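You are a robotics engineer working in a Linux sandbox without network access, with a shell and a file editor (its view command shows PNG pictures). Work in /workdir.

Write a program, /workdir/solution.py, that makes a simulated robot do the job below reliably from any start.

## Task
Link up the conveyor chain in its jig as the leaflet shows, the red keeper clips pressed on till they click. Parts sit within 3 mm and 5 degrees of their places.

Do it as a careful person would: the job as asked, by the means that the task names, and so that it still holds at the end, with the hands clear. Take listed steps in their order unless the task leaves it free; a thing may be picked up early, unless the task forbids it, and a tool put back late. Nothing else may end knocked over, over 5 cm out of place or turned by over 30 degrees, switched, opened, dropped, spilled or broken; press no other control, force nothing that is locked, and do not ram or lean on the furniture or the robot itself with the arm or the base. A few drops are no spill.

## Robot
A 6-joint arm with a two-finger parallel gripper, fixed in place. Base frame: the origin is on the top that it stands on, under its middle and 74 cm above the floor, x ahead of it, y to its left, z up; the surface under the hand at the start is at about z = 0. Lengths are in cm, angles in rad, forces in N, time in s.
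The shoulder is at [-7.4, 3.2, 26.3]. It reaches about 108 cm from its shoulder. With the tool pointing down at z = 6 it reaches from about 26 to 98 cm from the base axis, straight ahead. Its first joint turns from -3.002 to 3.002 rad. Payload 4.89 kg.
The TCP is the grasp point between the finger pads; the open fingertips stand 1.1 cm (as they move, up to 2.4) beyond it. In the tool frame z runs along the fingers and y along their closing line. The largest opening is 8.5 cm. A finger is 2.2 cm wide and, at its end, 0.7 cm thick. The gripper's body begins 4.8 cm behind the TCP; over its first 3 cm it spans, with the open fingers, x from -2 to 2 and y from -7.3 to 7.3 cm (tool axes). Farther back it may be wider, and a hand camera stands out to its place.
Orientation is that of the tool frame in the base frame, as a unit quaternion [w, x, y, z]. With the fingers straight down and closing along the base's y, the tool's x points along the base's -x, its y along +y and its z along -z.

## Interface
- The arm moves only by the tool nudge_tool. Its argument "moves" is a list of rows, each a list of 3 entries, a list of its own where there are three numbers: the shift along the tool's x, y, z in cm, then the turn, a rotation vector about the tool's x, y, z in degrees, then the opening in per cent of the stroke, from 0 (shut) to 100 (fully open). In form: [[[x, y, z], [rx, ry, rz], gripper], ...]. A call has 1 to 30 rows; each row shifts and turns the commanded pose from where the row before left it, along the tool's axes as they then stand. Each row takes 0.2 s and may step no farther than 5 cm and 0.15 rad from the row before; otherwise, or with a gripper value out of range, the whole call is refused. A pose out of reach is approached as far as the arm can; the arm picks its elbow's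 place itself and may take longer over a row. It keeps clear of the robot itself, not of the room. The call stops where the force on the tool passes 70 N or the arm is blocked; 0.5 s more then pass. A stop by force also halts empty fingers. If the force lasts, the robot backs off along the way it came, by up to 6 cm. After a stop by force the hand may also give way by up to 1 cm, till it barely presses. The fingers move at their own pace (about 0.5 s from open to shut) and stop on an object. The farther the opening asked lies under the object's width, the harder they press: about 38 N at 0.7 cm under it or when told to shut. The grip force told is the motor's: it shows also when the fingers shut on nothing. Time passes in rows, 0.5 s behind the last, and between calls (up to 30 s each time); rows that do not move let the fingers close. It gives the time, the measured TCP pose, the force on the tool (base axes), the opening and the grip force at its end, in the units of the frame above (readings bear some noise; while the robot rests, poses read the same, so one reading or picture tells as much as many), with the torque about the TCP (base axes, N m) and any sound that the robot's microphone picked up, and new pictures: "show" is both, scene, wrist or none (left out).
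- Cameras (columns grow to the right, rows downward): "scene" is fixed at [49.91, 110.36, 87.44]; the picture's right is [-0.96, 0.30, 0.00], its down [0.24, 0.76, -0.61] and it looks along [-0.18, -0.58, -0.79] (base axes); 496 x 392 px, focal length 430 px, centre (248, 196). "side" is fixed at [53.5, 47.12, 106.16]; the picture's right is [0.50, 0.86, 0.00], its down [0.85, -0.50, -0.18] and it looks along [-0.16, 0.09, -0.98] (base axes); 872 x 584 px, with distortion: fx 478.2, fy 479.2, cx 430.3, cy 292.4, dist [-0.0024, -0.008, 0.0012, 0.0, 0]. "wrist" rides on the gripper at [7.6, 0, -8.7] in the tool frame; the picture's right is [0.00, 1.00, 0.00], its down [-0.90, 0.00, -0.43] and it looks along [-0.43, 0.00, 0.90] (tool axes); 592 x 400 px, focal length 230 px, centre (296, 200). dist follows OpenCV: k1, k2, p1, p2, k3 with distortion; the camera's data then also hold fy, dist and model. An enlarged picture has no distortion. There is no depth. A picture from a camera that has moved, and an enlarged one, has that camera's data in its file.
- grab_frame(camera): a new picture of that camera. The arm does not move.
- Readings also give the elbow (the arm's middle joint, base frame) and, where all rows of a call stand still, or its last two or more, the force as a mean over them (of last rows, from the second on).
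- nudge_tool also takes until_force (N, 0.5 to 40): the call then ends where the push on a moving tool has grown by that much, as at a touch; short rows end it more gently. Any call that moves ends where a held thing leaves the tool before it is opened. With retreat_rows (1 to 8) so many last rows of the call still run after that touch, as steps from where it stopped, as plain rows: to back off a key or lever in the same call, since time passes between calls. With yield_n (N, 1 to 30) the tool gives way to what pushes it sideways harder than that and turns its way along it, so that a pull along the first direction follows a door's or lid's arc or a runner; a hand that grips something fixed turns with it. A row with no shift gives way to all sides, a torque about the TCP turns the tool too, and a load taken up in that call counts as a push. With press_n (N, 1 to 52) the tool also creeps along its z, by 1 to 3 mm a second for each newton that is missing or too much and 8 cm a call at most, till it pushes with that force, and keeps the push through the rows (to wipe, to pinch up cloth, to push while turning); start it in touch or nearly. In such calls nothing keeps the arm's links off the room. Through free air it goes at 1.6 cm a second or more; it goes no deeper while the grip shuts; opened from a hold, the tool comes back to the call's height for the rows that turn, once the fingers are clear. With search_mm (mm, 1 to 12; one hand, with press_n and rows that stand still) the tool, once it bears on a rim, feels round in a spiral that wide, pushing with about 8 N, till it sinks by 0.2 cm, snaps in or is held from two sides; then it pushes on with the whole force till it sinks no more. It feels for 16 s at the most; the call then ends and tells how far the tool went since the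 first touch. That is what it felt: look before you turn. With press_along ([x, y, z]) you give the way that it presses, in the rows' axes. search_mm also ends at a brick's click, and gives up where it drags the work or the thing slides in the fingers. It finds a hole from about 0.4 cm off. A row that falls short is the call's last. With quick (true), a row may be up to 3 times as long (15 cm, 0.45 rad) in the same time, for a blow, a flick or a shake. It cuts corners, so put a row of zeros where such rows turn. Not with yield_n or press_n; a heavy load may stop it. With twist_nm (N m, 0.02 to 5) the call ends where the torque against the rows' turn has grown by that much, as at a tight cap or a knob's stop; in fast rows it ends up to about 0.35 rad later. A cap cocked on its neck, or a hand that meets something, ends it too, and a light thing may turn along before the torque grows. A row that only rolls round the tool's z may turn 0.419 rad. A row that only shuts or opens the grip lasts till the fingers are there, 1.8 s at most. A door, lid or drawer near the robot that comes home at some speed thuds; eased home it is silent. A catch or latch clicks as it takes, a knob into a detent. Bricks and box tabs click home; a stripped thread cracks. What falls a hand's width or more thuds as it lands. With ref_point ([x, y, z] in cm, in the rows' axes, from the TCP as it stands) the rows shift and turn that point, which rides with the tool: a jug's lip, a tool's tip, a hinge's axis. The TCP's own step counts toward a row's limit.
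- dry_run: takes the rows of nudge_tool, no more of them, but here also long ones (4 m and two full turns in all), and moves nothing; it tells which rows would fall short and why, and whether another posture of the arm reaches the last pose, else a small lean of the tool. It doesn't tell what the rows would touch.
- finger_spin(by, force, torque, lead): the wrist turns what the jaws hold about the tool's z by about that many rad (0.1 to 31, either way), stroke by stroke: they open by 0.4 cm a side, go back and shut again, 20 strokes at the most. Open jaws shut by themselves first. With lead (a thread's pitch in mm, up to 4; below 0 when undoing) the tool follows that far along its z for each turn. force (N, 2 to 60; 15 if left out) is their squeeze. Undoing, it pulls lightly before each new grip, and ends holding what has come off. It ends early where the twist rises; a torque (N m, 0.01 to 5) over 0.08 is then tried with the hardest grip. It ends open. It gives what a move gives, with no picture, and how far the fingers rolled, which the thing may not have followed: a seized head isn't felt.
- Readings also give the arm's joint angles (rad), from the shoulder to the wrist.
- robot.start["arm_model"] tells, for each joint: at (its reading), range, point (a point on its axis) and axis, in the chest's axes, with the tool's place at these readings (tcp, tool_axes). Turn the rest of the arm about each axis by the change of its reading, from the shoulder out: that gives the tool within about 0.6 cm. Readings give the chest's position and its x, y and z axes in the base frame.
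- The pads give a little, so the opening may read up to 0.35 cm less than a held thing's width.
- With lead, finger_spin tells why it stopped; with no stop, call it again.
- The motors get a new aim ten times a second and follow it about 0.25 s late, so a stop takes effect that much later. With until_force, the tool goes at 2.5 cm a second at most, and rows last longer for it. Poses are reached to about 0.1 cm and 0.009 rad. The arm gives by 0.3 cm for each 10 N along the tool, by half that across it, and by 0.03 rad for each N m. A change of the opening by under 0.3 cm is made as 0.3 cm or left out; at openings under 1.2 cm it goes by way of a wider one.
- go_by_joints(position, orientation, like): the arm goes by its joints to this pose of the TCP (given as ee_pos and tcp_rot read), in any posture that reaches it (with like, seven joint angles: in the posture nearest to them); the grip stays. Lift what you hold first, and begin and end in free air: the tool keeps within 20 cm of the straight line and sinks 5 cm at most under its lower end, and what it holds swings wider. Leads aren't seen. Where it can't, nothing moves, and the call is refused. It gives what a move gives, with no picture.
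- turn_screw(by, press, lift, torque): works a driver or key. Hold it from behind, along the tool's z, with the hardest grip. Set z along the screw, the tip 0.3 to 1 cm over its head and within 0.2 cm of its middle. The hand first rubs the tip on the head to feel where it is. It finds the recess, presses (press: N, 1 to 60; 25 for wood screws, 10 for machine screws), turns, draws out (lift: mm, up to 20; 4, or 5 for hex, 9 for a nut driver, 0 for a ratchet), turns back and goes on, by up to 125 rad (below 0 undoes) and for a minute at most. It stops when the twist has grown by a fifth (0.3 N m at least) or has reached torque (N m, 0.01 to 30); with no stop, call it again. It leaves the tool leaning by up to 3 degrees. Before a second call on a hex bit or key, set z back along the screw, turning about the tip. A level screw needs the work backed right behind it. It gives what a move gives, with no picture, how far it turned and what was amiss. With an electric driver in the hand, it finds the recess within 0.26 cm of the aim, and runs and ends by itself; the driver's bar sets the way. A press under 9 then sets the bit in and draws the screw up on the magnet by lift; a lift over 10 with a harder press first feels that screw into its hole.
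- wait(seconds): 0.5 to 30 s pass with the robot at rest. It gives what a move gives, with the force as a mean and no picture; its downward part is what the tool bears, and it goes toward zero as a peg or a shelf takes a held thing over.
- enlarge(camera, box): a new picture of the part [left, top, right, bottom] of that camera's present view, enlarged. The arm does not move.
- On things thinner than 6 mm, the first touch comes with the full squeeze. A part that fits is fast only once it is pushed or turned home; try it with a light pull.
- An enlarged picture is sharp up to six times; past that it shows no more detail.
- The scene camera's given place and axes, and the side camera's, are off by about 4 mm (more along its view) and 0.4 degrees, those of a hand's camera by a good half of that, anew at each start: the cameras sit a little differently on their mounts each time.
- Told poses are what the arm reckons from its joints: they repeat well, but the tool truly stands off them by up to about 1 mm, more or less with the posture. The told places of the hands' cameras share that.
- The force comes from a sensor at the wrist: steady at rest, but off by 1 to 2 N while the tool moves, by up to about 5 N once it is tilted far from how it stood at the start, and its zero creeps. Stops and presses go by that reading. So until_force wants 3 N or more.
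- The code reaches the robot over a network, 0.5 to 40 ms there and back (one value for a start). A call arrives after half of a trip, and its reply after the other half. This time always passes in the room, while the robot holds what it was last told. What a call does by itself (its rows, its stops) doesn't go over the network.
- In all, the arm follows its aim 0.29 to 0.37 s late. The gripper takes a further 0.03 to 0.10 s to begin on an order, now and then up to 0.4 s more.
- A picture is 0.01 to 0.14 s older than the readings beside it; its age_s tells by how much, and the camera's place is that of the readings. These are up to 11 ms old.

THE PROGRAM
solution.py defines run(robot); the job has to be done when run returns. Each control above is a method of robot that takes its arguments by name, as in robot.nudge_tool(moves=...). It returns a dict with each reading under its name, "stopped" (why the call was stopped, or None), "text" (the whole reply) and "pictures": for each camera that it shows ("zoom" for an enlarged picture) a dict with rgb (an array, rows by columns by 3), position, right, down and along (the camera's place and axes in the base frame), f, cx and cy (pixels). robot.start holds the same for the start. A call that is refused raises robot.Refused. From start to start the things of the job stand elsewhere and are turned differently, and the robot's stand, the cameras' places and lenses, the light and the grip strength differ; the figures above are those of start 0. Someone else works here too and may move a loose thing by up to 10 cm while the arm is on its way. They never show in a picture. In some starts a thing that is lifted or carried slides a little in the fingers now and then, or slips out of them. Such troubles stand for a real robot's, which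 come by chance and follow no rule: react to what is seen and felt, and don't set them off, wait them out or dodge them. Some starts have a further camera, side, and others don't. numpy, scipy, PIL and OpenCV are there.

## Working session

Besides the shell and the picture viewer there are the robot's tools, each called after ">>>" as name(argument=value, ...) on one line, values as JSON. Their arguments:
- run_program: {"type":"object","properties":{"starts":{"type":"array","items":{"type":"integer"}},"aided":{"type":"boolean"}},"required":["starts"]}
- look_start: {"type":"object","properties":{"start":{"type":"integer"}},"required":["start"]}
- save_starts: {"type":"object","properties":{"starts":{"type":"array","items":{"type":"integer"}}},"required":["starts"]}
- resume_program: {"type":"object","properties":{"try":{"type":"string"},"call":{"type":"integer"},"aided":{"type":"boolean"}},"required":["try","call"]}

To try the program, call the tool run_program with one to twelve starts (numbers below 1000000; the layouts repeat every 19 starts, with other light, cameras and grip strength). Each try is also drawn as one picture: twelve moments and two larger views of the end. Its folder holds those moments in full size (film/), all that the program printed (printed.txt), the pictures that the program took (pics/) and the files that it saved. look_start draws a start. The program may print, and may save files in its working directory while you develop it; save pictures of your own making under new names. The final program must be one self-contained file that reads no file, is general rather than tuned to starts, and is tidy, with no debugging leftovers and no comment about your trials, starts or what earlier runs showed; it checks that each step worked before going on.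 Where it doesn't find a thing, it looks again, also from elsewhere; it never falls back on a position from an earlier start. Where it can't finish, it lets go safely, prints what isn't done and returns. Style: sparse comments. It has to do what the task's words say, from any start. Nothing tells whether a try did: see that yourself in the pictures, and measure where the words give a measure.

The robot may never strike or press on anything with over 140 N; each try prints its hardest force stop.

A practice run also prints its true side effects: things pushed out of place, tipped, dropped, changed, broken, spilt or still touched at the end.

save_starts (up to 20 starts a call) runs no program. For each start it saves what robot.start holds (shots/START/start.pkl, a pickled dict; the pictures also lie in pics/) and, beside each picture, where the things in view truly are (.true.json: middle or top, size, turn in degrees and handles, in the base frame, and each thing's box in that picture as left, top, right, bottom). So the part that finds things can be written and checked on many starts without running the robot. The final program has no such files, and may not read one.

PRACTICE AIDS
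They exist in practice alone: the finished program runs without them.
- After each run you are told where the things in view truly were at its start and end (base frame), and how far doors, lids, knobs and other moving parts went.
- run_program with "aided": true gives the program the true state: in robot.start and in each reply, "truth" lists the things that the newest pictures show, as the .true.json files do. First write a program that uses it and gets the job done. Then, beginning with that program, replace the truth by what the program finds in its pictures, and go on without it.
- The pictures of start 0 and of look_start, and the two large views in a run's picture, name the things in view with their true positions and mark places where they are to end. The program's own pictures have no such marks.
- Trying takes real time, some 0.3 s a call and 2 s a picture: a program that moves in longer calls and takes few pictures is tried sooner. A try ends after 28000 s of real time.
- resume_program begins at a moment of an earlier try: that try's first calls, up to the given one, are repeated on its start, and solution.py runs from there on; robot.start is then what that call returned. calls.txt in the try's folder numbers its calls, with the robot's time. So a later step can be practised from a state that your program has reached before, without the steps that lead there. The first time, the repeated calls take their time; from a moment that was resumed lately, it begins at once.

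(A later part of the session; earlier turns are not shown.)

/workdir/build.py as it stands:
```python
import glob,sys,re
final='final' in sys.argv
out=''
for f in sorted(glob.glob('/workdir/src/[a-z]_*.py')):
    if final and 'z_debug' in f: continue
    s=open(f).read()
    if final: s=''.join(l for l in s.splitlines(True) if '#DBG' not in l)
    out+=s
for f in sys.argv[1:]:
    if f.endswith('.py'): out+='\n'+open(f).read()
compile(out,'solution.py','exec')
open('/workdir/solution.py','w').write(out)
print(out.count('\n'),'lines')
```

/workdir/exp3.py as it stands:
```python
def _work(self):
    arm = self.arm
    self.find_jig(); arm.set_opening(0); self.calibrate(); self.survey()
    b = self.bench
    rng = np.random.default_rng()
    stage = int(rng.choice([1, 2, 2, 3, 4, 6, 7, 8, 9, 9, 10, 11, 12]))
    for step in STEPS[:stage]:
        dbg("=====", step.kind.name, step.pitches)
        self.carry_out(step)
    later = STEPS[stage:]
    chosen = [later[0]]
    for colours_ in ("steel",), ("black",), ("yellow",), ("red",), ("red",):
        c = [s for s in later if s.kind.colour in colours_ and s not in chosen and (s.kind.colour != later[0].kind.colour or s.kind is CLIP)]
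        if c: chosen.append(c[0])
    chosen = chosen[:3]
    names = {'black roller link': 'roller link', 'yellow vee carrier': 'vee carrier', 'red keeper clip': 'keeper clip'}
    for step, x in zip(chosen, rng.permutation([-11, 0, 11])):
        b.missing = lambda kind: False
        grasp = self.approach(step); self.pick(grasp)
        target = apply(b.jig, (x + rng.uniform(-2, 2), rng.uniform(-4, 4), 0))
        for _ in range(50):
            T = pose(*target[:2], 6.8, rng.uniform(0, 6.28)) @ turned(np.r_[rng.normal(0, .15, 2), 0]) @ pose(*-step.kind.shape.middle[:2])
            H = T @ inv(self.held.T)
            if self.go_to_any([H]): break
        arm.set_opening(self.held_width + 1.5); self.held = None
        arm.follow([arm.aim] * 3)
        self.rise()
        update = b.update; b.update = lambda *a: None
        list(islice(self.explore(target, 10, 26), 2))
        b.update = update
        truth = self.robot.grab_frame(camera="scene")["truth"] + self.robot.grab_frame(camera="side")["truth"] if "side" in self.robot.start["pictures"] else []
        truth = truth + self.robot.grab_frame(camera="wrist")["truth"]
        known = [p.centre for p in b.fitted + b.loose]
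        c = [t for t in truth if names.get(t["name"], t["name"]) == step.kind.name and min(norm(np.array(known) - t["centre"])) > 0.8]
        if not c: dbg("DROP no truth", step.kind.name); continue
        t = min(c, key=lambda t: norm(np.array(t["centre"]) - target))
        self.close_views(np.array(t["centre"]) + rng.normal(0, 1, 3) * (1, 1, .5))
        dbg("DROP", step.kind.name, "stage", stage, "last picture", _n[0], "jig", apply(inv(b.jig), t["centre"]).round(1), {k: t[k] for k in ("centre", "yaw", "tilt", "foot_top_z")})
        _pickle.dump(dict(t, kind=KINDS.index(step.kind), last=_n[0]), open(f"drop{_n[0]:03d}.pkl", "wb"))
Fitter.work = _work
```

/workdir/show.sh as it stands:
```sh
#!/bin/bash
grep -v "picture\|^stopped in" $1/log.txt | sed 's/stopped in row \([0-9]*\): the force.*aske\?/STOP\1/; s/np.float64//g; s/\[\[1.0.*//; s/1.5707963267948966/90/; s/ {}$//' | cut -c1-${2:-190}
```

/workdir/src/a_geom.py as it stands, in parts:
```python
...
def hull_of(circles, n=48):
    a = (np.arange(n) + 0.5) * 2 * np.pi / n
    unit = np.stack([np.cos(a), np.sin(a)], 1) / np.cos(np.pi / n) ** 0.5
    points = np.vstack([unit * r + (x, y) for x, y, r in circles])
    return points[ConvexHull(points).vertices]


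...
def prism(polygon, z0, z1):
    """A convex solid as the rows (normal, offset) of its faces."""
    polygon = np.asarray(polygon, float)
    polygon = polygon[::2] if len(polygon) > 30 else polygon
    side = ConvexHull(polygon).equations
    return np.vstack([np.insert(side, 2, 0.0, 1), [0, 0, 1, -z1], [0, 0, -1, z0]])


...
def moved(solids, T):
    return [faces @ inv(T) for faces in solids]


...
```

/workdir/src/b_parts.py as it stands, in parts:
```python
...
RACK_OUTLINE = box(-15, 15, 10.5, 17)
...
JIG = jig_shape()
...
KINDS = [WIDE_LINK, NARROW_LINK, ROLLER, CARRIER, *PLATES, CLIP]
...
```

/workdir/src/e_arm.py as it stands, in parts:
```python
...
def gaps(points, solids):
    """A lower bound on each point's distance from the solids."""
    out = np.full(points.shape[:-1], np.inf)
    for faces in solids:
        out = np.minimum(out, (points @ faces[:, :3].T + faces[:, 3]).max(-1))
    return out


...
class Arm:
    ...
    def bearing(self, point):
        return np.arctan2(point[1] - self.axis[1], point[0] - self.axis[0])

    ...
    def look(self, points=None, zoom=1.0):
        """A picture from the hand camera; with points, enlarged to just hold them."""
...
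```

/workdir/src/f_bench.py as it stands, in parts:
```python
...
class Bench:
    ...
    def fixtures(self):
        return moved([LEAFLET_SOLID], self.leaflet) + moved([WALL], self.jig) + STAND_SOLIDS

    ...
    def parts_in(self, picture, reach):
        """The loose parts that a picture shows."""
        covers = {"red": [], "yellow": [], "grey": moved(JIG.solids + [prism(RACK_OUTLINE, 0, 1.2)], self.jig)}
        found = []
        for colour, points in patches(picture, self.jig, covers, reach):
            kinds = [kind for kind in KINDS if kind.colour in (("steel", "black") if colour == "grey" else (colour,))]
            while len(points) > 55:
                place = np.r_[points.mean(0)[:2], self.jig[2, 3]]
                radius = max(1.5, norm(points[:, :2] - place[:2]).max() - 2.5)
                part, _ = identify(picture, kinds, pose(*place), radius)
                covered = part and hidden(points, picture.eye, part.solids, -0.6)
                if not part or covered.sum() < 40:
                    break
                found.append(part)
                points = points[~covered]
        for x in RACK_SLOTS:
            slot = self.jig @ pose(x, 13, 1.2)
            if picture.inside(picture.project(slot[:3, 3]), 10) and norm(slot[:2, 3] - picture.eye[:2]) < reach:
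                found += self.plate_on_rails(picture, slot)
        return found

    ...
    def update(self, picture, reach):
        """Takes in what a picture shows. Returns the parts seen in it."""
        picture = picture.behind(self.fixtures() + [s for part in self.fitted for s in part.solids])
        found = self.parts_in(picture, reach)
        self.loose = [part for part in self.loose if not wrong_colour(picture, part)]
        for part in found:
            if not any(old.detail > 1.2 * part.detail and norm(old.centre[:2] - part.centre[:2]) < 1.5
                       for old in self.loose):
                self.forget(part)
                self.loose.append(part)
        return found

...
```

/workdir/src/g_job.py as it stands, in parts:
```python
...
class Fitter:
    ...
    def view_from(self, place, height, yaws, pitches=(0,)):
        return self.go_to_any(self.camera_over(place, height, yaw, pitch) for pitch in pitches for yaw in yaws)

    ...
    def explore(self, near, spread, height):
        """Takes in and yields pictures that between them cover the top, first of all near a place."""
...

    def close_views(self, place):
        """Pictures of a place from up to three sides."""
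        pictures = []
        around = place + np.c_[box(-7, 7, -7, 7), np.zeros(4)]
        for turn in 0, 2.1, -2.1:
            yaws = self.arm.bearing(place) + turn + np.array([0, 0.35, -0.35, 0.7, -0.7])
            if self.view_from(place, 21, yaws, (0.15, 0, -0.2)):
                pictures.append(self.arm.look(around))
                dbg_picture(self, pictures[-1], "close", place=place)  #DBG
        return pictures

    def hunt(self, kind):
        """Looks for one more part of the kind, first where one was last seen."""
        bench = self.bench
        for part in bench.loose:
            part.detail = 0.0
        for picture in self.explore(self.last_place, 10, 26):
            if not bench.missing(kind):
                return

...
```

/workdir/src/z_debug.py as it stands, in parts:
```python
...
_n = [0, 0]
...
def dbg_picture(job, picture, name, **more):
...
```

View /workdir/tmp/a.png

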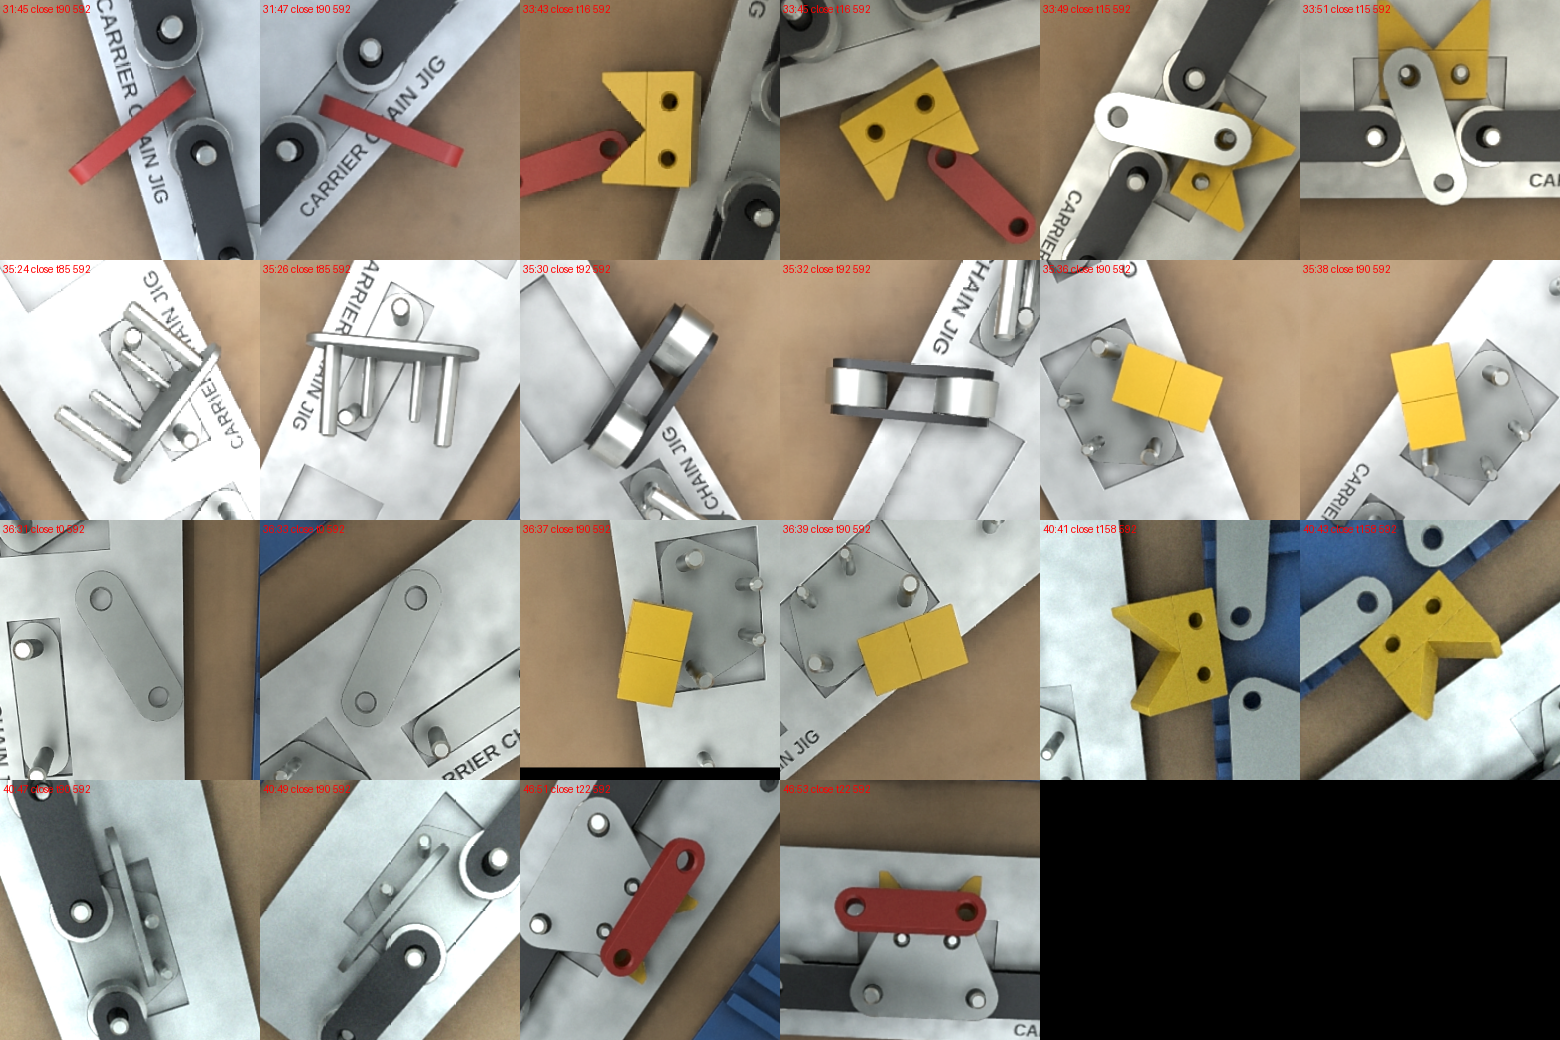

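```bash
cd /workdir; python - <<'E'
p='src/f_bench.py'; s=open(p).read()
s=s.replace('''        covers = {"red": [], "yellow": [], "grey": moved(JIG.solids + [prism(RACK_OUTLINE, 0, 1.2)], self.jig)}
''','''        covers = {"red": [], "yellow": [], "grey": moved(JIG.solids + [prism(RACK_OUTLINE, 0, 1.2)], self.jig)
                  + [faces - (0, 0, 0, 1.0) for faces in self.fixtures()]}
''')
s=s.replace('''        found = self.parts_in(picture, reach)
''','''        found = [part for part in self.parts_in(picture, reach) if gaps(part.centre, self.fixtures()) > 0.3]
''')
open(p,'w').write(s)
p='src/g_job.py'; s=open(p).read()
old=s[s.index("    def close_views(self"):s.index("    def hunt(self")]
new='''    def close_views(self, place):
        """Slanting pictures of a place from up to three sides."""
        pictures = []
        around = place + np.c_[hull_of([(0, 0, 11)], 12), np.zeros(12)]
        for turn in -2.1, 0, 2.1:
            yaws = self.arm.bearing(place) + turn + np.array([0, 0.35, -0.35, 0.7, -0.7])
            if self.view_from(place, 22, yaws, (-0.25, -0.1, 0.1, 0.5)):
                pictures.append(self.arm.look(around))
                dbg_picture(self, pictures[-1], "close", place=place)  #DBG
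        return pictures

'''
s=s.replace(old,new); open(p,'w').write(s)
s=open('exp3.py').read()
s=s.replace("list(islice(self.explore(target, 10, 26), 2))","list(islice(self.explore(target, 10, 26), 1))")
s=s.replace('''self.close_views(np.array(t["centre"]) + rng.normal(0, 1, 3) * (1, 1, .5))''','''self.close_views(np.r_[target[:2] + rng.normal(0, 1.5, 2), 2])''')
s=s.replace("rng.choice([1, 2, 2, 3, 4, 6, 7, 8, 9, 9, 10, 11, 12])","rng.choice([0, 1, 2, 2, 3, 4, 6, 7, 9, 9, 10, 11, 12])")
s=s.replace("rng.uniform(-4, 4), 0))","rng.choice([rng.uniform(-2, 5)] * 4 + [rng.uniform(9, 15)]), 0))")
s=s.replace('''dict(t, kind=KINDS.index(step.kind), last=_n[0])''','''dict(t, kind=KINDS.index(step.kind), last=_n[0], truth=truth)''')
open('exp3.py','w').write(s)
E
python build.py exp3.py
```

```text
1549 lines
```

>>> run_program(starts=[32,34,44,37,38,39,41,42,43,45], aided=true)

```text
start 32: the program crashed; ended at 634 s after 244 calls; force stops 0; side effects: none; picture: runs/017_start32/film.png
truly, at the start (base frame, cm): wide pin link middle [45.7, -44.6, 2.1], turned 22.0 degrees; wide side plate middle [44.2, -3.7, 1.4], turned -2.0 degrees; narrow pin link middle [35.2, 10.4, 2.1], turned -30.0 degrees; narrow side plate middle [55.1, -4.3, 1.4], turned 4.0 degrees; wide pin link middle [34.2, -5.0, 2.1], turned -130.0 degrees; wide side plate middle [65.5, -4.0, 1.4], turned 0.0 degrees; black roller link middle [80.9, -34.0, 1.2], turned -123.0 degrees; black roller link middle [72.6, 1.6, 1.2], turned 2.0 degrees; black roller link middle [84.5, -17.6, 1.2], turned 131.0 degrees; black roller link middle [78.2, -8.3, 1.2], turned 0.0 degrees; yellow vee carrier middle [23.2, -4.7, 1.2], turned 102.0 degrees; yellow vee carrier middle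 [89.0, -4.0, 1.2], turned 94.0 degrees; red keeper clip middle [66.3, -24.3, 0.5], turned 8.0 degrees; red keeper clip middle [43.7, -28.4, 0.5], turned -164.0 degrees; red keeper clip middle [59.6, -39.0, 0.5], turned 110.0 degrees; leaflet middle [64.8, 15.6, 13.3], turned 1.0 degrees
truly, at the end (base frame, cm): wide pin link middle [44.8, -16.2, 2.9], turned 1.0 degrees; wide side plate middle [44.2, -3.7, 1.4], turned -2.0 degrees; narrow pin link middle [55.0, -17.5, 2.9], turned -180.0 degrees; narrow side plate middle [54.7, -3.9, 1.4], turned 7.0 degrees; wide pin link middle [65.1, -16.3, 2.9], turned 1.0 degrees; wide side plate middle [65.5, -3.9, 1.4], turned 1.0 degrees; black roller link middle [39.8, -17.5, 2.4], turned 0.0 degrees; black roller link middle [63.6, 3.5, 1.4], turned -20.0 degrees; black roller link middle [49.9, -17.5, 2.4], turned 0.0 degrees; black roller link middle [60.0, -17.5, 2.4], turned -1.0 degrees; yellow vee carrier middle [23.2, -4.7, 1.2], turned 102.0 degrees; yellow vee carrier middle [89.0, -4.0, 1.2], turned 94.0 degrees; red keeper clip middle [66.3, -24.3, 0.5], turned 8.0 degrees; red keeper clip middle [43.7, -28.4, 0.5], turned -164.0 degrees; red keeper clip middle [59.6, -39.0, 0.5], turned 110.0 degrees; leaflet middle [64.8, 15.6, 13.3], turned 1.0 degrees
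roller link: stopped in row 8: the held thing left the tool; the commanded pose is now the
roller link: no roller link found that can be picked up
Traceback (most recent call last):
  File "solution.py", line 1478, in run
    Fitter(robot).work()
    ~~~~~~~~~~~~~~~~~~^^
  File "solution.py", line 1518, in _work
    self.carry_out(step)
    ~~~~~~~~~~~~~~^^^^^^
  File "solution.py", line 1452, in carry_out
    grasp = self.approach(step)
  File "solution.py", line 1275, in approach
    raise Stuck(f"no {step.kind.name} found that can be picked up")
<run_path>.Stuck: no roller link found that can be picked up

start 34: the program ran to its end; ended at 288 s after 130 calls; force stops 0; side effects: none; picture: runs/017_start34/film.png
truly, at the start (base frame, cm): wide pin link middle [38.5, -28.3, 2.1], turned 8.0 degrees; wide side plate middle [44.8, -3.3, 1.4], turned -2.0 degrees; narrow pin link middle [54.6, -29.0, 2.1], turned 150.0 degrees; narrow side plate middle [54.5, -4.8, 1.4], turned 0.0 degrees; wide pin link middle [23.4, -7.0, 2.1], turned 63.0 degrees; wide side plate middle [65.5, -4.0, 1.4], turned 0.0 degrees; black roller link middle [88.5, -31.4, 1.2], turned -74.0 degrees; black roller link middle [66.3, -36.3, 1.2], turned -138.0 degrees; black roller link middle [77.4, -30.7, 1.2], turned 137.0 degrees; black roller link middle [84.1, -16.6, 1.2], turned 64.0 degrees; yellow vee carrier middle [29.2, -18.1, 1.2], turned -13.0 degrees; yellow vee carrier middle [81.3, -8.3, 1.2], turned 8.0 degrees; red keeper clip middle [34.3, -38.0, 0.5], turned 107.0 degrees; red keeper clip middle [67.6, -24.4, 0.5], turned 54.0 degrees; red keeper clip middle [46.0, -28.4, 0.5], turned 90.0 degrees; leaflet middle [58.3, 13.8, 13.3], turned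 3.0 degrees
truly, at the end (base frame, cm): wide pin link middle [44.8, -16.3, 2.9], turned -1.0 degrees; wide side plate middle [44.8, -3.3, 1.4], turned -2.0 degrees; narrow pin link middle [55.0, -17.5, 2.9], turned 1.0 degrees; narrow side plate middle [54.5, -4.8, 1.4], turned 0.0 degrees; wide pin link middle [65.9, -20.1, 3.3], turned 42.0 degrees; wide side plate middle [65.5, -4.0, 1.4], turned 0.0 degrees; black roller link middle [88.5, -31.4, 1.2], turned -74.0 degrees; black roller link middle [52.7, -12.8, 2.6], turned 91.0 degrees; black roller link middle [77.4, -30.7, 1.2], turned 137.0 degrees; black roller link middle [84.1, -16.6, 1.2], turned 64.0 degrees; yellow vee carrier middle [29.2, -18.1, 1.2], turned -13.0 degrees; yellow vee carrier middle [44.8, -18.4, 3.2], turned 62.0 degrees; red keeper clip middle [34.3, -38.0, 0.5], turned 107.0 degrees; red keeper clip middle [67.6, -24.4, 0.5], turned 54.0 degrees; red keeper clip middle [46.0, -28.4, 0.5], turned 90.0 degrees; leaflet middle [58.3, 13.8, 13.3], turned 3.0 degrees

start 44: the program ran to its end; ended at 450 s after 225 calls; force stops 0; side effects: none; picture: runs/017_start44/film.png
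truly, at the start (base frame, cm): wide pin link middle [32.3, -30.9, 2.1], turned -92.0 degrees; wide side plate middle [44.5, 1.0, 1.4], turned 0.0 degrees; narrow pin link middle [38.1, -23.6, 2.1], turned -96.0 degrees; narrow side plate middle [53.5, 1.6, 1.4], turned 2.0 degrees; wide pin link middle [28.3, -7.8, 2.1], turned -119.0 degrees; wide side plate middle [65.5, 1.0, 1.4], turned 0.0 degrees; black roller link middle [80.0, -31.6, 1.2], turned -115.0 degrees; black roller link middle [77.4, -21.3, 1.2], turned -11.0 degrees; black roller link middle [88.4, -16.3, 1.2], turned 4.0 degrees; black roller link middle [86.3, -1.4, 1.2], turned -64.0 degrees; yellow vee carrier middle [32.4, 4.0, 1.2], turned -156.0 degrees; yellow vee carrier middle [85.2, 10.5, 1.2], turned 36.0 degrees; red keeper clip middle [65.3, -34.1, 0.5], turned 83.0 degrees; red keeper clip middle [74.5, 0.5, 0.5], turned 121.0 degrees; red keeper clip middle [47.3, -25.8, 0.5], turned 162.0 degrees; leaflet middle [51.4, 21.1, 13.3], turned 0.0 degrees
truly, at the end (base frame, cm): wide pin link middle [44.8, -11.3, 2.9], turned 0.0 degrees; wide side plate middle [44.6, 1.0, 1.4], turned 0.0 degrees; narrow pin link middle [54.9, -12.5, 2.9], turned -180.0 degrees; narrow side plate middle [65.2, 0.4, 1.8], turned -147.0 degrees; wide pin link middle [65.1, -11.3, 2.9], turned 0.0 degrees; wide side plate middle [65.5, 1.0, 1.4], turned 0.0 degrees; black roller link middle [49.8, -12.5, 2.4], turned -180.0 degrees; black roller link middle [60.0, -12.5, 2.4], turned 0.0 degrees; black roller link middle [39.7, -12.5, 2.4], turned 0.0 degrees; black roller link middle [70.2, -12.5, 2.4], turned 180.0 degrees; yellow vee carrier middle [32.4, 4.0, 1.2], turned -156.0 degrees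; yellow vee carrier middle [44.9, 1.4, 2.8], turned 39.0 degrees; red keeper clip middle [65.3, -34.1, 0.5], turned 83.0 degrees; red keeper clip middle [55.2, -9.9, 1.7], turned -92.0 degrees; red keeper clip middle [47.3, -25.8, 0.5], turned 162.0 degrees; leaflet middle [51.4, 21.1, 13.3], turned 0.0 degrees

start 37: the program crashed; ended at 272 s after 125 calls; force stops 0; side effects: none; picture: runs/017_start37/film.png
truly, at the start (base frame, cm): wide pin link middle [22.1, -26.4, 2.1], turned -9.0 degrees; wide side plate middle [41.6, -44.4, 1.4], turned -96.0 degrees; narrow pin link middle [8.3, -41.8, 2.1], turned -130.0 degrees; narrow side plate middle [41.4, -55.2, 1.4], turned -87.0 degrees; wide pin link middle [8.2, -28.7, 2.1], turned -84.0 degrees; wide side plate middle [40.8, -65.0, 1.4], turned -87.0 degrees; black roller link middle [19.2, -84.2, 1.2], turned -72.0 degrees; black roller link middle [23.1, -94.2, 1.2], turned -79.0 degrees; black roller link middle [16.7, -70.1, 1.2], turned -50.0 degrees; black roller link middle [35.0, -95.5, 1.2], turned 53.0 degrees; yellow vee carrier middle [38.7, -20.9, 1.2], turned -81.0 degrees; yellow vee carrier middle [47.9, -81.2, 1.2], turned -171.0 degrees; red keeper clip middle [15.9, -60.7, 0.5], turned -126.0 degrees; red keeper clip middle [19.9, -47.1, 0.5], turned -81.0 degrees; red keeper clip middle [34.1, -84.2, 0.5], turned -38.0 degrees
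truly, at the end (base frame, cm): wide pin link middle [22.1, -26.4, 2.1], turned -9.0 degrees; wide side plate middle [41.6, -44.4, 1.4], turned -96.0 degrees; narrow pin link middle [6.6, -43.0, 2.1], turned -88.0 degrees; narrow side plate middle [41.4, -55.2, 1.4], turned -87.0 degrees; wide pin link middle [8.2, -28.7, 2.1], turned -84.0 degrees; wide side plate middle [40.8, -65.0, 1.4], turned -87.0 degrees; black roller link middle [19.2, -84.2, 1.2], turned -72.0 degrees; black roller link middle [23.1, -94.2, 1.2], turned -79.0 degrees; black roller link middle [16.7, -70.1, 1.2], turned -50.0 degrees; black roller link middle [35.0, -95.5, 1.2], turned 53.0 degrees; yellow vee carrier middle [38.7, -20.9, 1.2], turned -81.0 degrees; yellow vee carrier middle [47.9, -81.2, 1.2], turned -171.0 degrees; red keeper clip middle [15.9, -60.7, 0.5], turned -126.0 degrees; red keeper clip middle [19.9, -47.1, 0.5], turned -81.0 degrees; red keeper clip middle [34.1, -84.2, 0.5], turned -38.0 degrees
Traceback (most recent call last):
  File "solution.py", line 1478, in run
    Fitter(robot).work()
    ~~~~~~~~~~~~~~~~~~^^
  File "solution.py", line 1518, in _work
    self.carry_out(step)
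    ~~~~~~~~~~~~~~^^^^^^
  File "solution.py", line 1462, in carry_out
    raise Stuck("too many attempts")
<run_path>.Stuck: too many attempts

start 38: the program crashed; ended at 4 s after 1 calls; force stops 0; side effects: none; picture: runs/017_start38/film.png
truly, at the start (base frame, cm): wide pin link middle [40.3, 24.8, 2.1], turned 160.0 degrees; wide side plate middle [9.3, 44.2, 1.4], turned 96.0 degrees; narrow pin link middle [30.6, 37.2, 2.1], turned 59.0 degrees; narrow side plate middle [10.2, 55.0, 1.4], turned 90.0 degrees; wide pin link middle [5.9, 24.4, 2.1], turned -95.0 degrees; wide side plate middle [9.0, 65.5, 1.4], turned 90.0 degrees; black roller link middle [32.7, 86.0, 1.2], turned -165.0 degrees; black roller link middle [39.4, 62.5, 1.2], turned 39.0 degrees; black roller link middle [41.1, 71.9, 1.2], turned 173.0 degrees; black roller link middle [6.5, 75.8, 1.2], turned -158.0 degrees; yellow vee carrier middle [16.3, 29.4, 1.2], turned -134.0 degrees; yellow vee carrier middle [31.8, 75.7, 1.2], turned -75.0 degrees; red keeper clip middle [32.4, 52.6, 0.5], turned 24.0 degrees; red keeper clip middle [38.3, 35.4, 0.5], turned 83.0 degrees; red keeper clip middle [20.5, 82.3, 0.5], turned 45.0 degrees; leaflet middle [-11.0, 54.6, 13.3], turned 89.0 degrees
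truly, at the end (base frame, cm): wide pin link middle [40.3, 24.8, 2.1], turned 160.0 degrees; wide side plate middle [9.3, 44.2, 1.4], turned 96.0 degrees; narrow pin link middle [30.6, 37.2, 2.1], turned 59.0 degrees; narrow side plate middle [10.2, 55.0, 1.4], turned 90.0 degrees; wide pin link middle [5.9, 24.4, 2.1], turned -95.0 degrees; wide side plate middle [9.0, 65.5, 1.4], turned 90.0 degrees; black roller link middle [32.7, 86.0, 1.2], turned -165.0 degrees; black roller link middle [39.4, 62.5, 1.2], turned 39.0 degrees; black roller link middle [41.1, 71.9, 1.2], turned 173.0 degrees; black roller link middle [6.5, 75.8, 1.2], turned -158.0 degrees; yellow vee carrier middle [16.3, 29.4, 1.2], turned -134.0 degrees; yellow vee carrier middle [31.8, 75.7, 1.2], turned -75.0 degrees; red keeper clip middle [32.4, 52.6, 0.5], turned 24.0 degrees; red keeper clip middle [38.3, 35.4, 0.5], turned 83.0 degrees; red keeper clip middle [20.5, 82.3, 0.5], turned 45.0 degrees; leaflet middle [-11.0, 54.6, 13.3], turned 89.0 degrees
Traceback (most recent call last):
  File "solution.py", line 1478, in run
    Fitter(robot).work()
    ~~~~~~~~~~~~~~~~~~^^
  File "solution.py", line 1512, in _work
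    self.find_jig(); arm.set_opening(0); self.calibrate(); self.survey()
                                         ~~~~~~~~~~~~~~^^
  File "solution.py", line 1143, in calibrate
    jig = best_fit(pictures, JIG, bench.jig, 2.5, 0.06, 0.3)
  File "solution.py", line 629, in best_fit
    return max(zip(pictures, fits), key=lambda f: evidence(f[0], shape, f[1]))[1]
           ~~~^^^^^^^^^^^^^^^^^^^^^^^^^^^^^^^^^^^^^^^^^^^^^^^^^^^^^^^^^^^^^^^^
ValueError: max() iterable argument is empty

start 39: the program ran to its end; ended at 582 s after 292 calls; force stops 0; side effects: none; picture: runs/017_start39/film.png
truly, at the start (base frame, cm): wide pin link middle [46.6, 11.0, 2.1], turned 100.0 degrees; wide side plate middle [60.5, -2.5, 1.4], turned -45.0 degrees; narrow pin link middle [31.9, -10.3, 2.1], turned -147.0 degrees; narrow side plate middle [67.0, -10.7, 1.4], turned -45.0 degrees; wide pin link middle [30.2, -22.9, 2.1], turned -157.0 degrees; wide side plate middle [75.3, -17.3, 1.4], turned -45.0 degrees; black roller link middle [54.9, -50.1, 1.2], turned 33.0 degrees; black roller link middle [72.3, -41.6, 1.2], turned 170.0 degrees; black roller link middle [52.4, -29.8, 1.2], turned -69.0 degrees; black roller link middle [91.1, -44.9, 1.2], turned 55.0 degrees; yellow vee carrier middle [54.4, 16.6, 1.2], turned -166.0 degrees; yellow vee carrier middle [84.8, -27.2, 1.2], turned 68.0 degrees; red keeper clip middle [54.4, -38.6, 0.5], turned 34.0 degrees; red keeper clip middle [67.0, -50.0, 0.5], turned 174.0 degrees; red keeper clip middle [72.7, -6.9, 0.5], turned -65.0 degrees
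truly, at the end (base frame, cm): wide pin link middle [52.1, -11.4, 2.9], turned -45.0 degrees; wide side plate middle [60.5, -2.5, 1.4], turned -45.0 degrees; narrow pin link middle [58.3, -19.4, 2.9], turned -45.0 degrees; narrow side plate middle [67.8, -23.8, 4.2], turned 104.0 degrees; wide pin link middle [66.4, -25.8, 2.9], turned -45.0 degrees; wide side plate middle [75.3, -17.3, 1.4], turned -45.0 degrees; black roller link middle [61.9, -23.0, 2.4], turned 135.0 degrees; black roller link middle [47.6, -8.7, 2.4], turned 135.0 degrees; black roller link middle [54.8, -15.9, 2.4], turned 135.0 degrees; black roller link middle [69.1, -30.2, 2.4], turned -45.0 degrees; yellow vee carrier middle [53.8, -9.6, 2.4], turned -45.0 degrees; yellow vee carrier middle [68.2, -24.0, 2.4], turned -45.0 degrees; red keeper clip middle [50.7, -12.2, 3.3], turned -98.0 degrees; red keeper clip middle [65.1, -12.5, 1.4], turned 91.0 degrees; red keeper clip middle [72.7, -6.9, 0.5], turned -65.0 degrees; leaflet middle [81.2, 3.4, 13.3], turned -45.0 degrees

start 41: the program crashed; ended at 265 s after 78 calls; force stops 0; side effects: none; picture: runs/017_start41/film.png
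truly, at the start (base frame, cm): wide pin link middle [34.7, 3.9, 2.1], turned 145.0 degrees; wide side plate middle [34.2, 28.6, 1.4], turned 45.0 degrees; narrow pin link middle [21.1, 24.4, 2.1], turned 57.0 degrees; narrow side plate middle [41.8, 35.5, 1.4], turned 49.0 degrees; wide pin link middle [27.4, 17.4, 2.1], turned 159.0 degrees; wide side plate middle [49.1, 43.5, 1.4], turned 45.0 degrees; black roller link middle [81.6, 46.6, 1.2], turned 20.0 degrees; black roller link middle [73.3, 28.1, 1.2], turned 18.0 degrees; black roller link middle [65.1, 58.5, 1.2], turned -168.0 degrees; black roller link middle [74.0, 40.2, 1.2], turned 159.0 degrees; yellow vee carrier middle [47.9, 2.0, 1.2], turned -62.0 degrees; yellow vee carrier middle [59.1, 49.5, 1.2], turned 36.0 degrees; red keeper clip middle [55.9, 13.9, 0.5], turned 124.0 degrees; red keeper clip middle [71.6, 50.1, 0.5], turned -143.0 degrees; red keeper clip middle [87.2, 38.4, 0.5], turned -143.0 degrees; leaflet middle [29.0, 51.1, 13.3], turned 45.0 degrees
truly, at the end (base frame, cm): wide pin link middle [34.7, 3.9, 2.1], turned 145.0 degrees; wide side plate middle [34.2, 28.6, 1.4], turned 45.0 degrees; narrow pin link middle [49.2, 27.6, 1.8], turned 57.0 degrees; narrow side plate middle [41.8, 35.5, 1.4], turned 49.0 degrees; wide pin link middle [27.4, 17.4, 2.1], turned 159.0 degrees; wide side plate middle [49.1, 43.5, 1.4], turned 45.0 degrees; black roller link middle [81.6, 46.6, 1.2], turned 20.0 degrees; black roller link middle [73.3, 28.1, 1.2], turned 18.0 degrees; black roller link middle [65.1, 58.5, 1.2], turned -168.0 degrees; black roller link middle [74.0, 40.2, 1.2], turned 159.0 degrees; yellow vee carrier middle [47.9, 2.0, 1.2], turned -62.0 degrees;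 yellow vee carrier middle [59.1, 49.5, 1.2], turned 36.0 degrees; red keeper clip middle [55.9, 13.9, 0.5], turned 124.0 degrees; red keeper clip middle [71.6, 50.1, 0.5], turned -143.0 degrees; red keeper clip middle [87.2, 38.4, 0.5], turned -143.0 degrees; leaflet middle [29.0, 51.1, 13.3], turned 45.0 degrees
narrow pin link: stopped in row 16: the held thing left the tool; the commanded pose is no
narrow pin link: no narrow pin link found that can be picked up
Traceback (most recent call last):
  File "solution.py", line 1478, in run
    Fitter(robot).work()
    ~~~~~~~~~~~~~~~~~~^^
  File "solution.py", line 1518, in _work
    self.carry_out(step)
    ~~~~~~~~~~~~~~^^^^^^
  File "solution.py", line 1452, in carry_out
    grasp = self.approach(step)
  File "solution.py", line 1275, in approach
    raise Stuck(f"no {step.kind.name} found that can be picked up")
<run_path>.Stuck: no narrow pin link found that can be picked up

start 42: the program ran to its end; ended at 495 s after 254 calls; force stops 0; side effects: none; picture: runs/017_start42/film.png
truly, at the start (base frame, cm): wide pin link middle [37.2, -31.6, 2.1], turned -168.0 degrees; wide side plate middle [60.5, -2.5, 1.4], turned -45.0 degrees; narrow pin link middle [55.8, 18.2, 2.1], turned 1.0 degrees; narrow side plate middle [67.5, -10.6, 1.4], turned -46.0 degrees; wide pin link middle [46.5, 7.8, 2.1], turned 62.0 degrees; wide side plate middle [75.3, -17.3, 1.4], turned -45.0 degrees; black roller link middle [69.8, -41.5, 1.2], turned 106.0 degrees; black roller link middle [66.4, -52.2, 1.2], turned 174.0 degrees; black roller link middle [50.4, -27.9, 1.2], turned 96.0 degrees; black roller link middle [82.4, -37.4, 1.2], turned -121.0 degrees; yellow vee carrier middle [29.8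, -18.7, 1.2], turned -39.0 degrees; yellow vee carrier middle [84.7, -26.6, 1.2], turned -170.0 degrees; red keeper clip middle [70.7, -3.7, 0.5], turned -63.0 degrees; red keeper clip middle [38.8, 2.5, 0.5], turned 8.0 degrees; red keeper clip middle [59.9, -36.6, 0.5], turned 84.0 degrees; leaflet middle [83.0, 3.8, 13.3], turned -44.0 degrees
truly, at the end (base frame, cm): wide pin link middle [66.4, -25.8, 2.9], turned -45.0 degrees; wide side plate middle [60.5, -2.5, 1.4], turned -45.0 degrees; narrow pin link middle [58.3, -19.4, 2.9], turned 135.0 degrees; narrow side plate middle [59.7, -17.6, 1.4], turned 57.0 degrees; wide pin link middle [52.0, -11.4, 2.9], turned -45.0 degrees; wide side plate middle [75.3, -17.3, 1.4], turned -45.0 degrees; black roller link middle [61.9, -23.1, 2.4], turned 135.0 degrees; black roller link middle [69.1, -30.2, 2.4], turned 135.0 degrees; black roller link middle [54.7, -15.9, 2.4], turned 135.0 degrees; black roller link middle [47.5, -8.7, 2.4], turned -45.0 degrees; yellow vee carrier middle [53.7, -9.7, 2.4], turned -45.0 degrees; yellow vee carrier middle [68.1, -24.0, 2.4], turned -45.0 degrees; red keeper clip middle [56.2, -6.9, 1.7], turned -130.0 degrees; red keeper clip middle [38.8, 2.5, 0.5], turned 8.0 degrees; red keeper clip middle [71.7, -26.3, 1.7], turned 44.0 degrees; leaflet middle [83.0, 3.8, 13.3], turned -44.0 degrees

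start 43: the program ran to its end; ended at 427 s after 208 calls; force stops 0; side effects: none; picture: runs/017_start43/film.png
truly, at the start (base frame, cm): wide pin link middle [35.8, 50.4, 2.1], turned 169.0 degrees; wide side plate middle [8.1, 44.2, 1.4], turned 92.0 degrees; narrow pin link middle [32.7, 33.4, 2.1], turned 64.0 degrees; narrow side plate middle [10.2, 55.0, 1.4], turned 90.0 degrees; wide pin link middle [10.6, 22.3, 2.1], turned 170.0 degrees; wide side plate middle [9.0, 65.5, 1.4], turned 90.0 degrees; black roller link middle [8.7, 89.0, 1.2], turned 16.0 degrees; black roller link middle [26.5, 81.9, 1.2], turned -117.0 degrees; black roller link middle [3.1, 61.8, 1.2], turned -86.0 degrees; black roller link middle [29.1, 90.7, 1.2], turned -155.0 degrees; yellow vee carrier middle [10.2, 32.1, 1.2], turned 39.0 degrees; yellow vee carrier middle [4.1, 76.2, 1.2], turned 114.0 degrees; red keeper clip middle [33.0, 40.7, 0.5], turned -169.0 degrees; red keeper clip middle [47.4, 75.0, 0.5], turned 118.0 degrees; red keeper clip middle [33.8, 68.9, 0.5], turned 34.0 degrees
truly, at the end (base frame, cm): wide pin link middle [21.3, 44.8, 2.9], turned 91.0 degrees; wide side plate middle [8.1, 44.2, 1.4], turned 92.0 degrees; narrow pin link middle [22.5, 55.0, 2.9], turned -90.0 degrees; narrow side plate middle [21.2, 63.8, 2.3], turned 42.0 degrees; wide pin link middle [21.3, 65.2, 2.9], turned 89.0 degrees; wide side plate middle [9.0, 65.5, 1.4], turned 90.0 degrees; black roller link middle [22.5, 39.7, 2.4], turned -90.0 degrees; black roller link middle [22.5, 60.1, 2.4], turned -90.0 degrees; black roller link middle [22.5, 49.9, 2.4], turned -91.0 degrees; black roller link middle [27.2, 45.9, 2.0], turned -168.0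 degrees; yellow vee carrier middle [31.3, 61.0, 1.2], turned -135.0 degrees; yellow vee carrier middle [4.1, 76.2, 1.2], turned 114.0 degrees; red keeper clip middle [33.0, 40.7, 0.5], turned -169.0 degrees; red keeper clip middle [47.4, 75.0, 0.5], turned 118.0 degrees; red keeper clip middle [33.8, 68.9, 0.5], turned 34.0 degrees; leaflet middle [-10.7, 55.5, 13.3], turned 92.0 degrees

start 45: the program crashed; ended at 633 s after 294 calls; force stops 0; side effects: none; picture: runs/017_start45/film.png
truly, at the start (base frame, cm): wide pin link middle [42.7, 36.5, 2.1], turned 21.0 degrees; wide side plate middle [8.9, 44.6, 1.4], turned 85.0 degrees; narrow pin link middle [26.2, 27.4, 2.1], turned 102.0 degrees; narrow side plate middle [10.5, 54.7, 1.4], turned 90.0 degrees; wide pin link middle [9.4, 32.5, 2.1], turned 157.0 degrees; wide side plate middle [8.5, 65.5, 1.4], turned 81.0 degrees; black roller link middle [42.1, 84.2, 1.2], turned -96.0 degrees; black roller link middle [14.6, 81.0, 1.2], turned 42.0 degrees; black roller link middle [10.8, 93.2, 1.2], turned -8.0 degrees; black roller link middle [25.0, 90.3, 1.2], turned -65.0 degrees; yellow vee carrier middle [-5.0, 27.7, 1.2], turned -62.0 degrees; yellow vee carrier middle [34.1, 61.5, 1.2], turned -113.0 degrees; red keeper clip middle [31.3, 39.9, 0.5], turned 39.0 degrees; red keeper clip middle [31.9, 49.1, 0.5], turned 23.0 degrees; red keeper clip middle [49.0, 63.3, 0.5], turned -147.0 degrees
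truly, at the end (base frame, cm): wide pin link middle [21.3, 65.1, 2.9], turned 90.0 degrees; wide side plate middle [8.9, 44.6, 1.4], turned 85.0 degrees; narrow pin link middle [22.6, 55.0, 2.9], turned -90.0 degrees; narrow side plate middle [28.3, 54.6, 0.2], turned -81.0 degrees; wide pin link middle [21.3, 44.8, 2.9], turned 90.0 degrees; wide side plate middle [8.5, 65.5, 1.4], turned 81.0 degrees; black roller link middle [22.6, 60.0, 2.4], turned -90.0 degrees; black roller link middle [22.5, 49.9, 2.4], turned -91.0 degrees; black roller link middle [22.5, 70.2, 2.4], turned -90.0 degrees; black roller link middle [22.5, 39.8, 2.4], turned -90.0 degrees; yellow vee carrier middle [18.9, 65.1, 2.4], turned 90.0 degrees; yellow vee carrier middle [18.8, 44.8, 2.4], turned 90.0 degrees; red keeper clip middle [31.3, 39.9, 0.5], turned 39.0 degrees; red keeper clip middle [35.9, 45.2, 0.5], turned 15.0 degrees; red keeper clip middle [49.0, 63.3, 0.5], turned -147.0 degrees; leaflet middle [-10.5, 54.6, 13.3], turned 88.0 degrees
wide pin link: stopped in row 6: the held thing left the tool; the commanded pose is now t
vee carrier: stopped in row 6: the held thing left the tool; the commanded pose is now the
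Traceback (most recent call last):
  File "solution.py", line 1478, in run
    Fitter(robot).work()
    ~~~~~~~~~~~~~~~~~~^^
  File "solution.py", line 1528, in _work
    grasp = self.approach(step); self.pick(grasp)
                                 ~~~~~~~~~^^^^^^^
  File "solution.py", line 1307, in pick
    raise Stuck("the grip missed")
<run_path>.Stuck: the grip missed
```

```bash
cd /workdir; ./show.sh runs/017_start37 170 | grep -v "call\|gripped" | cut -c1-170 | head -30; echo; ./show.sh runs/017_start45 170 | tail -8; grep -h DROP runs/017_*/log.txt | cut -c1-200; cat fake.py
```

```text
[  7|  29] calibrated [ 27.493 -55.069  -0.072] -90.137 [ 0.083 -0.08  -0.694] [0.043 0.084 0.224] [0.78, 0.81, 0.77, 0.82, 0.85, 0.86]
[ 11| 213] survey 15 [('keeper clip', [15.9, -60.7]), ('keeper clip', [20.0, -47.2]), ('roller link', [16.7, -70.2]), ('wide side plate', [41.6, -44.5]), ('vee carrier', 
[ 11| 213] ===== narrow pin link 0
[ 12| 225] pick narrow pin link [  8.247 -41.88    1.978] 49.799 [0.    0.    1.571 5.87  0.9   0.   ] cost 3.047 open 7.47 direct False lean 20.0
[ 18| 232]   in hand [ 0.111  0.087 -0.018] [ 0.121  0.077 -0.038] share 0.611
[ 20| 235]   parked [  6.521 -43.019  -0.072] dz 0.038
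[ 23| 240] pick narrow pin link [  6.508 -43.032   1.978] 92.904 [0.    0.    1.571 5.87  0.9   0.   ] cost 3.047 open 7.47 direct False lean 20.0
[ 29| 247]   in hand [ 0.042  0.077 -0.11 ] [-0.024 -0.071  0.254] share 0.62
[ 31| 249]   parked [  6.521 -43.019  -0.072] dz -0.024
[ 34| 254] pick narrow pin link [  6.591 -43.034   1.978] -87.412 [0.    0.    1.571 5.87  0.9   0.   ] cost 3.048 open 7.47 direct False lean 20.0
[ 40| 261]   in hand [ 0.015  0.066 -0.058] [-0.109  0.097  0.242] share 0.615
[ 42| 265]   parked [  6.521 -43.019  -0.072] dz -0.011
[ 45| 272] pick narrow pin link [  6.612 -43.062   1.978] -88.113 [0.    0.    1.571 5.87  0.9   0.   ] cost 3.048 open 7.47 direct False lean 20.0
[ 51| 282]   in hand [-0.026  0.108 -0.055] [0.119 0.149 0.451] share 0.616
[ 53| 285]   parked [  6.521 -43.019  -0.072] dz -0.023
[ 56| 290] pick narrow pin link [  6.479 -43.074   1.978] -88.409 [0.    0.    1.571 5.87  0.9   0.   ] cost 3.047 open 7.47 direct False lean 20.0
[ 62| 300]   in hand [ 0.009  0.073 -0.085] [-0.092  0.107  0.091] share 0.617
[ 64| 304]   parked [  6.521 -43.019  -0.072] dz 0.021
[ 67| 309] pick narrow pin link [  6.622 -43.003   1.978] 91.809 [0.    0.    1.571 5.87  0.9   0.   ] cost 3.047 open 7.47 direct False lean 20.0
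[ 73| 319]   in hand [ 0.052  0.086 -0.03 ] [ 0.067  0.127 -0.032] share 0.615
[ 75| 322]   parked [  6.521 -43.019  -0.072] dz -0.033
[ 78| 327] pick narrow pin link [  6.542 -43.049   1.978] -88.313 [0.    0.    1.571 5.87  0.9   0.   ] cost 3.047 open 7.47 direct False lean 20.0
[ 84| 334]   in hand [-0.065  0.102 -0.039] [-0.04   0.159 -0.05 ] share 0.615
[ 86| 338]   parked [  6.521 -43.019  -0.072] dz 0.019
[ 89| 342] pick narrow pin link [  6.506 -43.08    1.978] -88.407 [0.    0.    1.571 5.87  0.9   0.   ] cost 3.047 open 7.47 direct False lean 20.0
[ 95| 350]   in hand [ 0.054  0.092 -0.044] [-0.029  0.146  0.258] share 0.621
[ 97| 353]   parked [  6.521 -43.019  -0.072] dz 0.006

[212| 614] pick narrow side plate [10.45  54.785  1.393] 89.713 [0.   0.   0.   2.29 0.05 0.  ] cost 0.0 open 2.99 direct True lean 0.0
[214| 617]    call 16 {'until_force': 5} t 582.7 hand [10.43 54.8   4.38] F [-0.5  0.4  0.4] w 2.92 
[215| 618]    call 10 {'until_force': 3.5} t 585.4 hand [10.43 54.82  3.52] F [ 0.7 -0.1  0.8] w 2.92 stopped in row 10: the force on the tool changed by as much 
[216| 619]   gripped 2.28 28.9 off [ 0.035  0.03  -0.103] [-1.1, 0.0, 1.9]
[227| 643] pick keeper clip [31.811 49.163  0.443] 22.615 [0.   0.   0.   1.77 0.2  0.  ] cost 0.0 open 3.37 direct True lean 0.0
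[229| 646]    call 20 {'until_force': 5} t 628.3 hand [31.85 49.22  3.33] F [-0.1 -0.4  0.3] w 3.32 
[230| 647]    call 8 {'until_force': 3.5} t 630.5 hand [31.75 49.2   2.64] F [-0.1  0.2  0.3] w 3.32 
[231| 647]   gripped 0.84 0.0 off [ 0.042 -0.058  0.012] [-0.3, -0.1, 0.7]
[ 58| 267] DROP wide pin link stage 2 last picture 24 jig [10.9 -2.6  3.3] {'centre': [65.9, -20.1, 3.3], 'yaw': 42.0, 'tilt': 0, 'foot_top_z': [1.2, 5.4]}
[ 72| 302] DROP roller link stage 2 last picture 29 jig [-2.3  4.7  2.6] {'centre': [52.7, -12.8, 2.6], 'yaw': 91.0, 'tilt': 89, 'foot_top_z': [1.1, 4.1]}
[ 87| 341] DROP vee carrier stage 2 last picture 34 jig [-10.2  -0.8   3.2] {'centre': [44.8, -18.4, 3.2], 'yaw': 62.0, 'tilt': 90, 'foot_top_z': [1.2, 5.2]}
[195| 526] DROP narrow side plate stage 9 last picture 50 jig [9.9 3.6 4.2] {'centre': [67.8, -23.8, 4.2], 'yaw': 104.0, 'tilt': 11, 'foot_top_z': [3.4, 4.9]}
[209| 554] DROP keeper clip stage 9 last picture 55 jig [-10.4  -0.3   3.3] {'centre': [50.7, -12.2, 3.3], 'yaw': -98.0, 'tilt': 42, 'foot_top_z': [1.0, 5.7]}
[223| 587] DROP keeper clip stage 9 last picture 60 jig [-0.   9.7  1.4] {'centre': [65.1, -12.5, 1.4], 'yaw': 91.0, 'tilt': 21, 'foot_top_z': [-0.1, 2.9]}
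[163| 444] DROP narrow side plate stage 9 last picture 43 jig [-0.4  2.2  1.3] {'centre': [59.7, -17.6, 1.4], 'yaw': 57.0, 'tilt': 180, 'foot_top_z': [1.2, 1.6]}
[178| 468] DROP keeper clip stage 9 last picture 48 jig [14.2  4.5  1.6] {'centre': [71.7, -26.3, 1.7], 'yaw': 44.0, 'tilt': 0, 'foot_top_z': [1.2, 2.1]}
[192| 494] DROP keeper clip stage 9 last picture 53 jig [-10.4   7.4   1.6] {'centre': [56.2, -6.9, 1.7], 'yaw': -130.0, 'tilt': 22, 'foot_top_z': [-0.1, 3.4]}
[125| 382] DROP roller link stage 6 last picture 35 jig [-9.1 -4.7  2.1] {'centre': [27.2, 45.9, 2.0], 'yaw': -168.0, 'tilt': 89, 'foot_top_z': [-0.3, 4.4]}
[140| 415] DROP narrow side plate stage 6 last picture 40 jig [8.8 1.4 2.4] {'centre': [21.2, 63.8, 2.3], 'yaw': 42.0, 'tilt': 90, 'foot_top_z': [1.2, 3.5]}
[154| 440] DROP vee carrier stage 6 last picture 45 jig [ 6.  -8.7  1.3] {'centre': [31.3, 61.0, 1.2], 'yaw': -135.0, 'tilt': 180, 'foot_top_z': [0.0, 2.4]}
[139| 416] DROP vee carrier stage 7 last picture 38 jig [-10.1  14.    2.9] {'centre': [44.9, 1.4, 2.8], 'yaw': 39.0, 'tilt': 0, 'foot_top_z': [1.6, 4.0]}
[153| 446] DROP narrow side plate stage 7 last picture 43 jig [10.2 13.1  1.9] {'centre': [65.2, 0.4, 1.8], 'yaw': -147.0, 'tilt': 0, 'foot_top_z': [1.6, 2.0]}
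[168| 477] DROP keeper clip stage 7 last picture 48 jig [0.2 2.7 1.8] {'centre': [55.2, -9.9, 1.7], 'yaw': -92.0, 'tilt': 0, 'foot_top_z': [1.2, 2.1]}
[226| 640] DROP narrow side plate stage 9 last picture 58 jig [-0.4 -5.8  0.2] {'centre': [28.3, 54.6, 0.2], 'yaw': -81.0, 'tilt': 180, 'foot_top_z': [0.0, 0.4]}
exec(open('/workdir/dev.py').read())
class Fake:
    """moves without a simulator, to check the planner"""
    class Refused(Exception): pass
    def __init__(s,n):
        s.start=pickle.load(open(f'/workdir/shots/{n}/start.pkl','rb')); s.now=dict(s.start)
        w,x,y,z=s.now['tcp_rot']; s.T=turned(Rotation.from_quat([x,y,z,w]).as_rotvec(),s.now['ee_pos']); s.rows=0
    def nudge_tool(s,moves,**k):
        assert len(moves)<=30
        for d,r,g in moves:
            assert norm(np.array(d))<5 and norm(np.radians(r))<.15,(d,r)
            s.T=s.T@turned(np.radians(r),d); s.rows+=1
        x,y,z,w=Rotation.from_matrix(s.T[:3,:3]).as_quat()
        s.now=dict(s.now,ee_pos=s.T[:3,3].tolist(),tcp_rot=[w,x,y,z],width=g*.0855,stopped=None)
        return s.now
```

>>> save_starts(starts=[37,38,47,48,49,50,51,52,53,54,55,56,57,58,59,60,61,62,63,64])

```text
shots/37: start.pkl, pics/000_scene.true.json, pics/000_wrist.true.json, pics/000_side.true.json
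shots/38: start.pkl, pics/000_scene.true.json, pics/000_wrist.true.json, pics/000_side.true.json
shots/47: start.pkl, pics/000_scene.true.json, pics/000_wrist.true.json, pics/000_side.true.json
shots/48: start.pkl, pics/000_scene.true.json, pics/000_wrist.true.json, pics/000_side.true.json
shots/49: start.pkl, pics/000_scene.true.json, pics/000_wrist.true.json, pics/000_side.true.json
shots/50: start.pkl, pics/000_scene.true.json, pics/000_wrist.true.json, pics/000_side.true.json
shots/51: start.pkl, pics/000_scene.true.json, pics/000_wrist.true.json, pics/000_side.true.json
shots/52: start.pkl, pics/000_scene.true.json, pics/000_wrist.true.json, pics/000_side.true.json
shots/53: start.pkl, pics/000_scene.true.json, pics/000_wrist.true.json, pics/000_side.true.json
shots/54: start.pkl, pics/000_scene.true.json, pics/000_wrist.true.json, pics/000_side.true.json
shots/55: start.pkl, pics/000_scene.true.json, pics/000_wrist.true.json, pics/000_side.true.json
shots/56: start.pkl, pics/000_scene.true.json, pics/000_wrist.true.json, pics/000_side.true.json
shots/57: start.pkl, pics/000_scene.true.json, pics/000_wrist.true.json, pics/000_side.true.json
shots/58: start.pkl, pics/000_scene.true.json, pics/000_wrist.true.json, pics/000_side.true.json
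start 59: the simulator could not run this start; take another
shots/60: start.pkl, pics/000_scene.true.json, pics/000_wrist.true.json, pics/000_side.true.json
shots/61: start.pkl, pics/000_scene.true.json, pics/000_wrist.true.json, pics/000_side.true.json
shots/62: start.pkl, pics/000_scene.true.json, pics/000_wrist.true.json, pics/000_side.true.json
shots/63: start.pkl, pics/000_scene.true.json, pics/000_wrist.true.json, pics/000_side.true.json
shots/64: start.pkl, pics/000_scene.true.json, pics/000_wrist.true.json, pics/000_side.true.json
```

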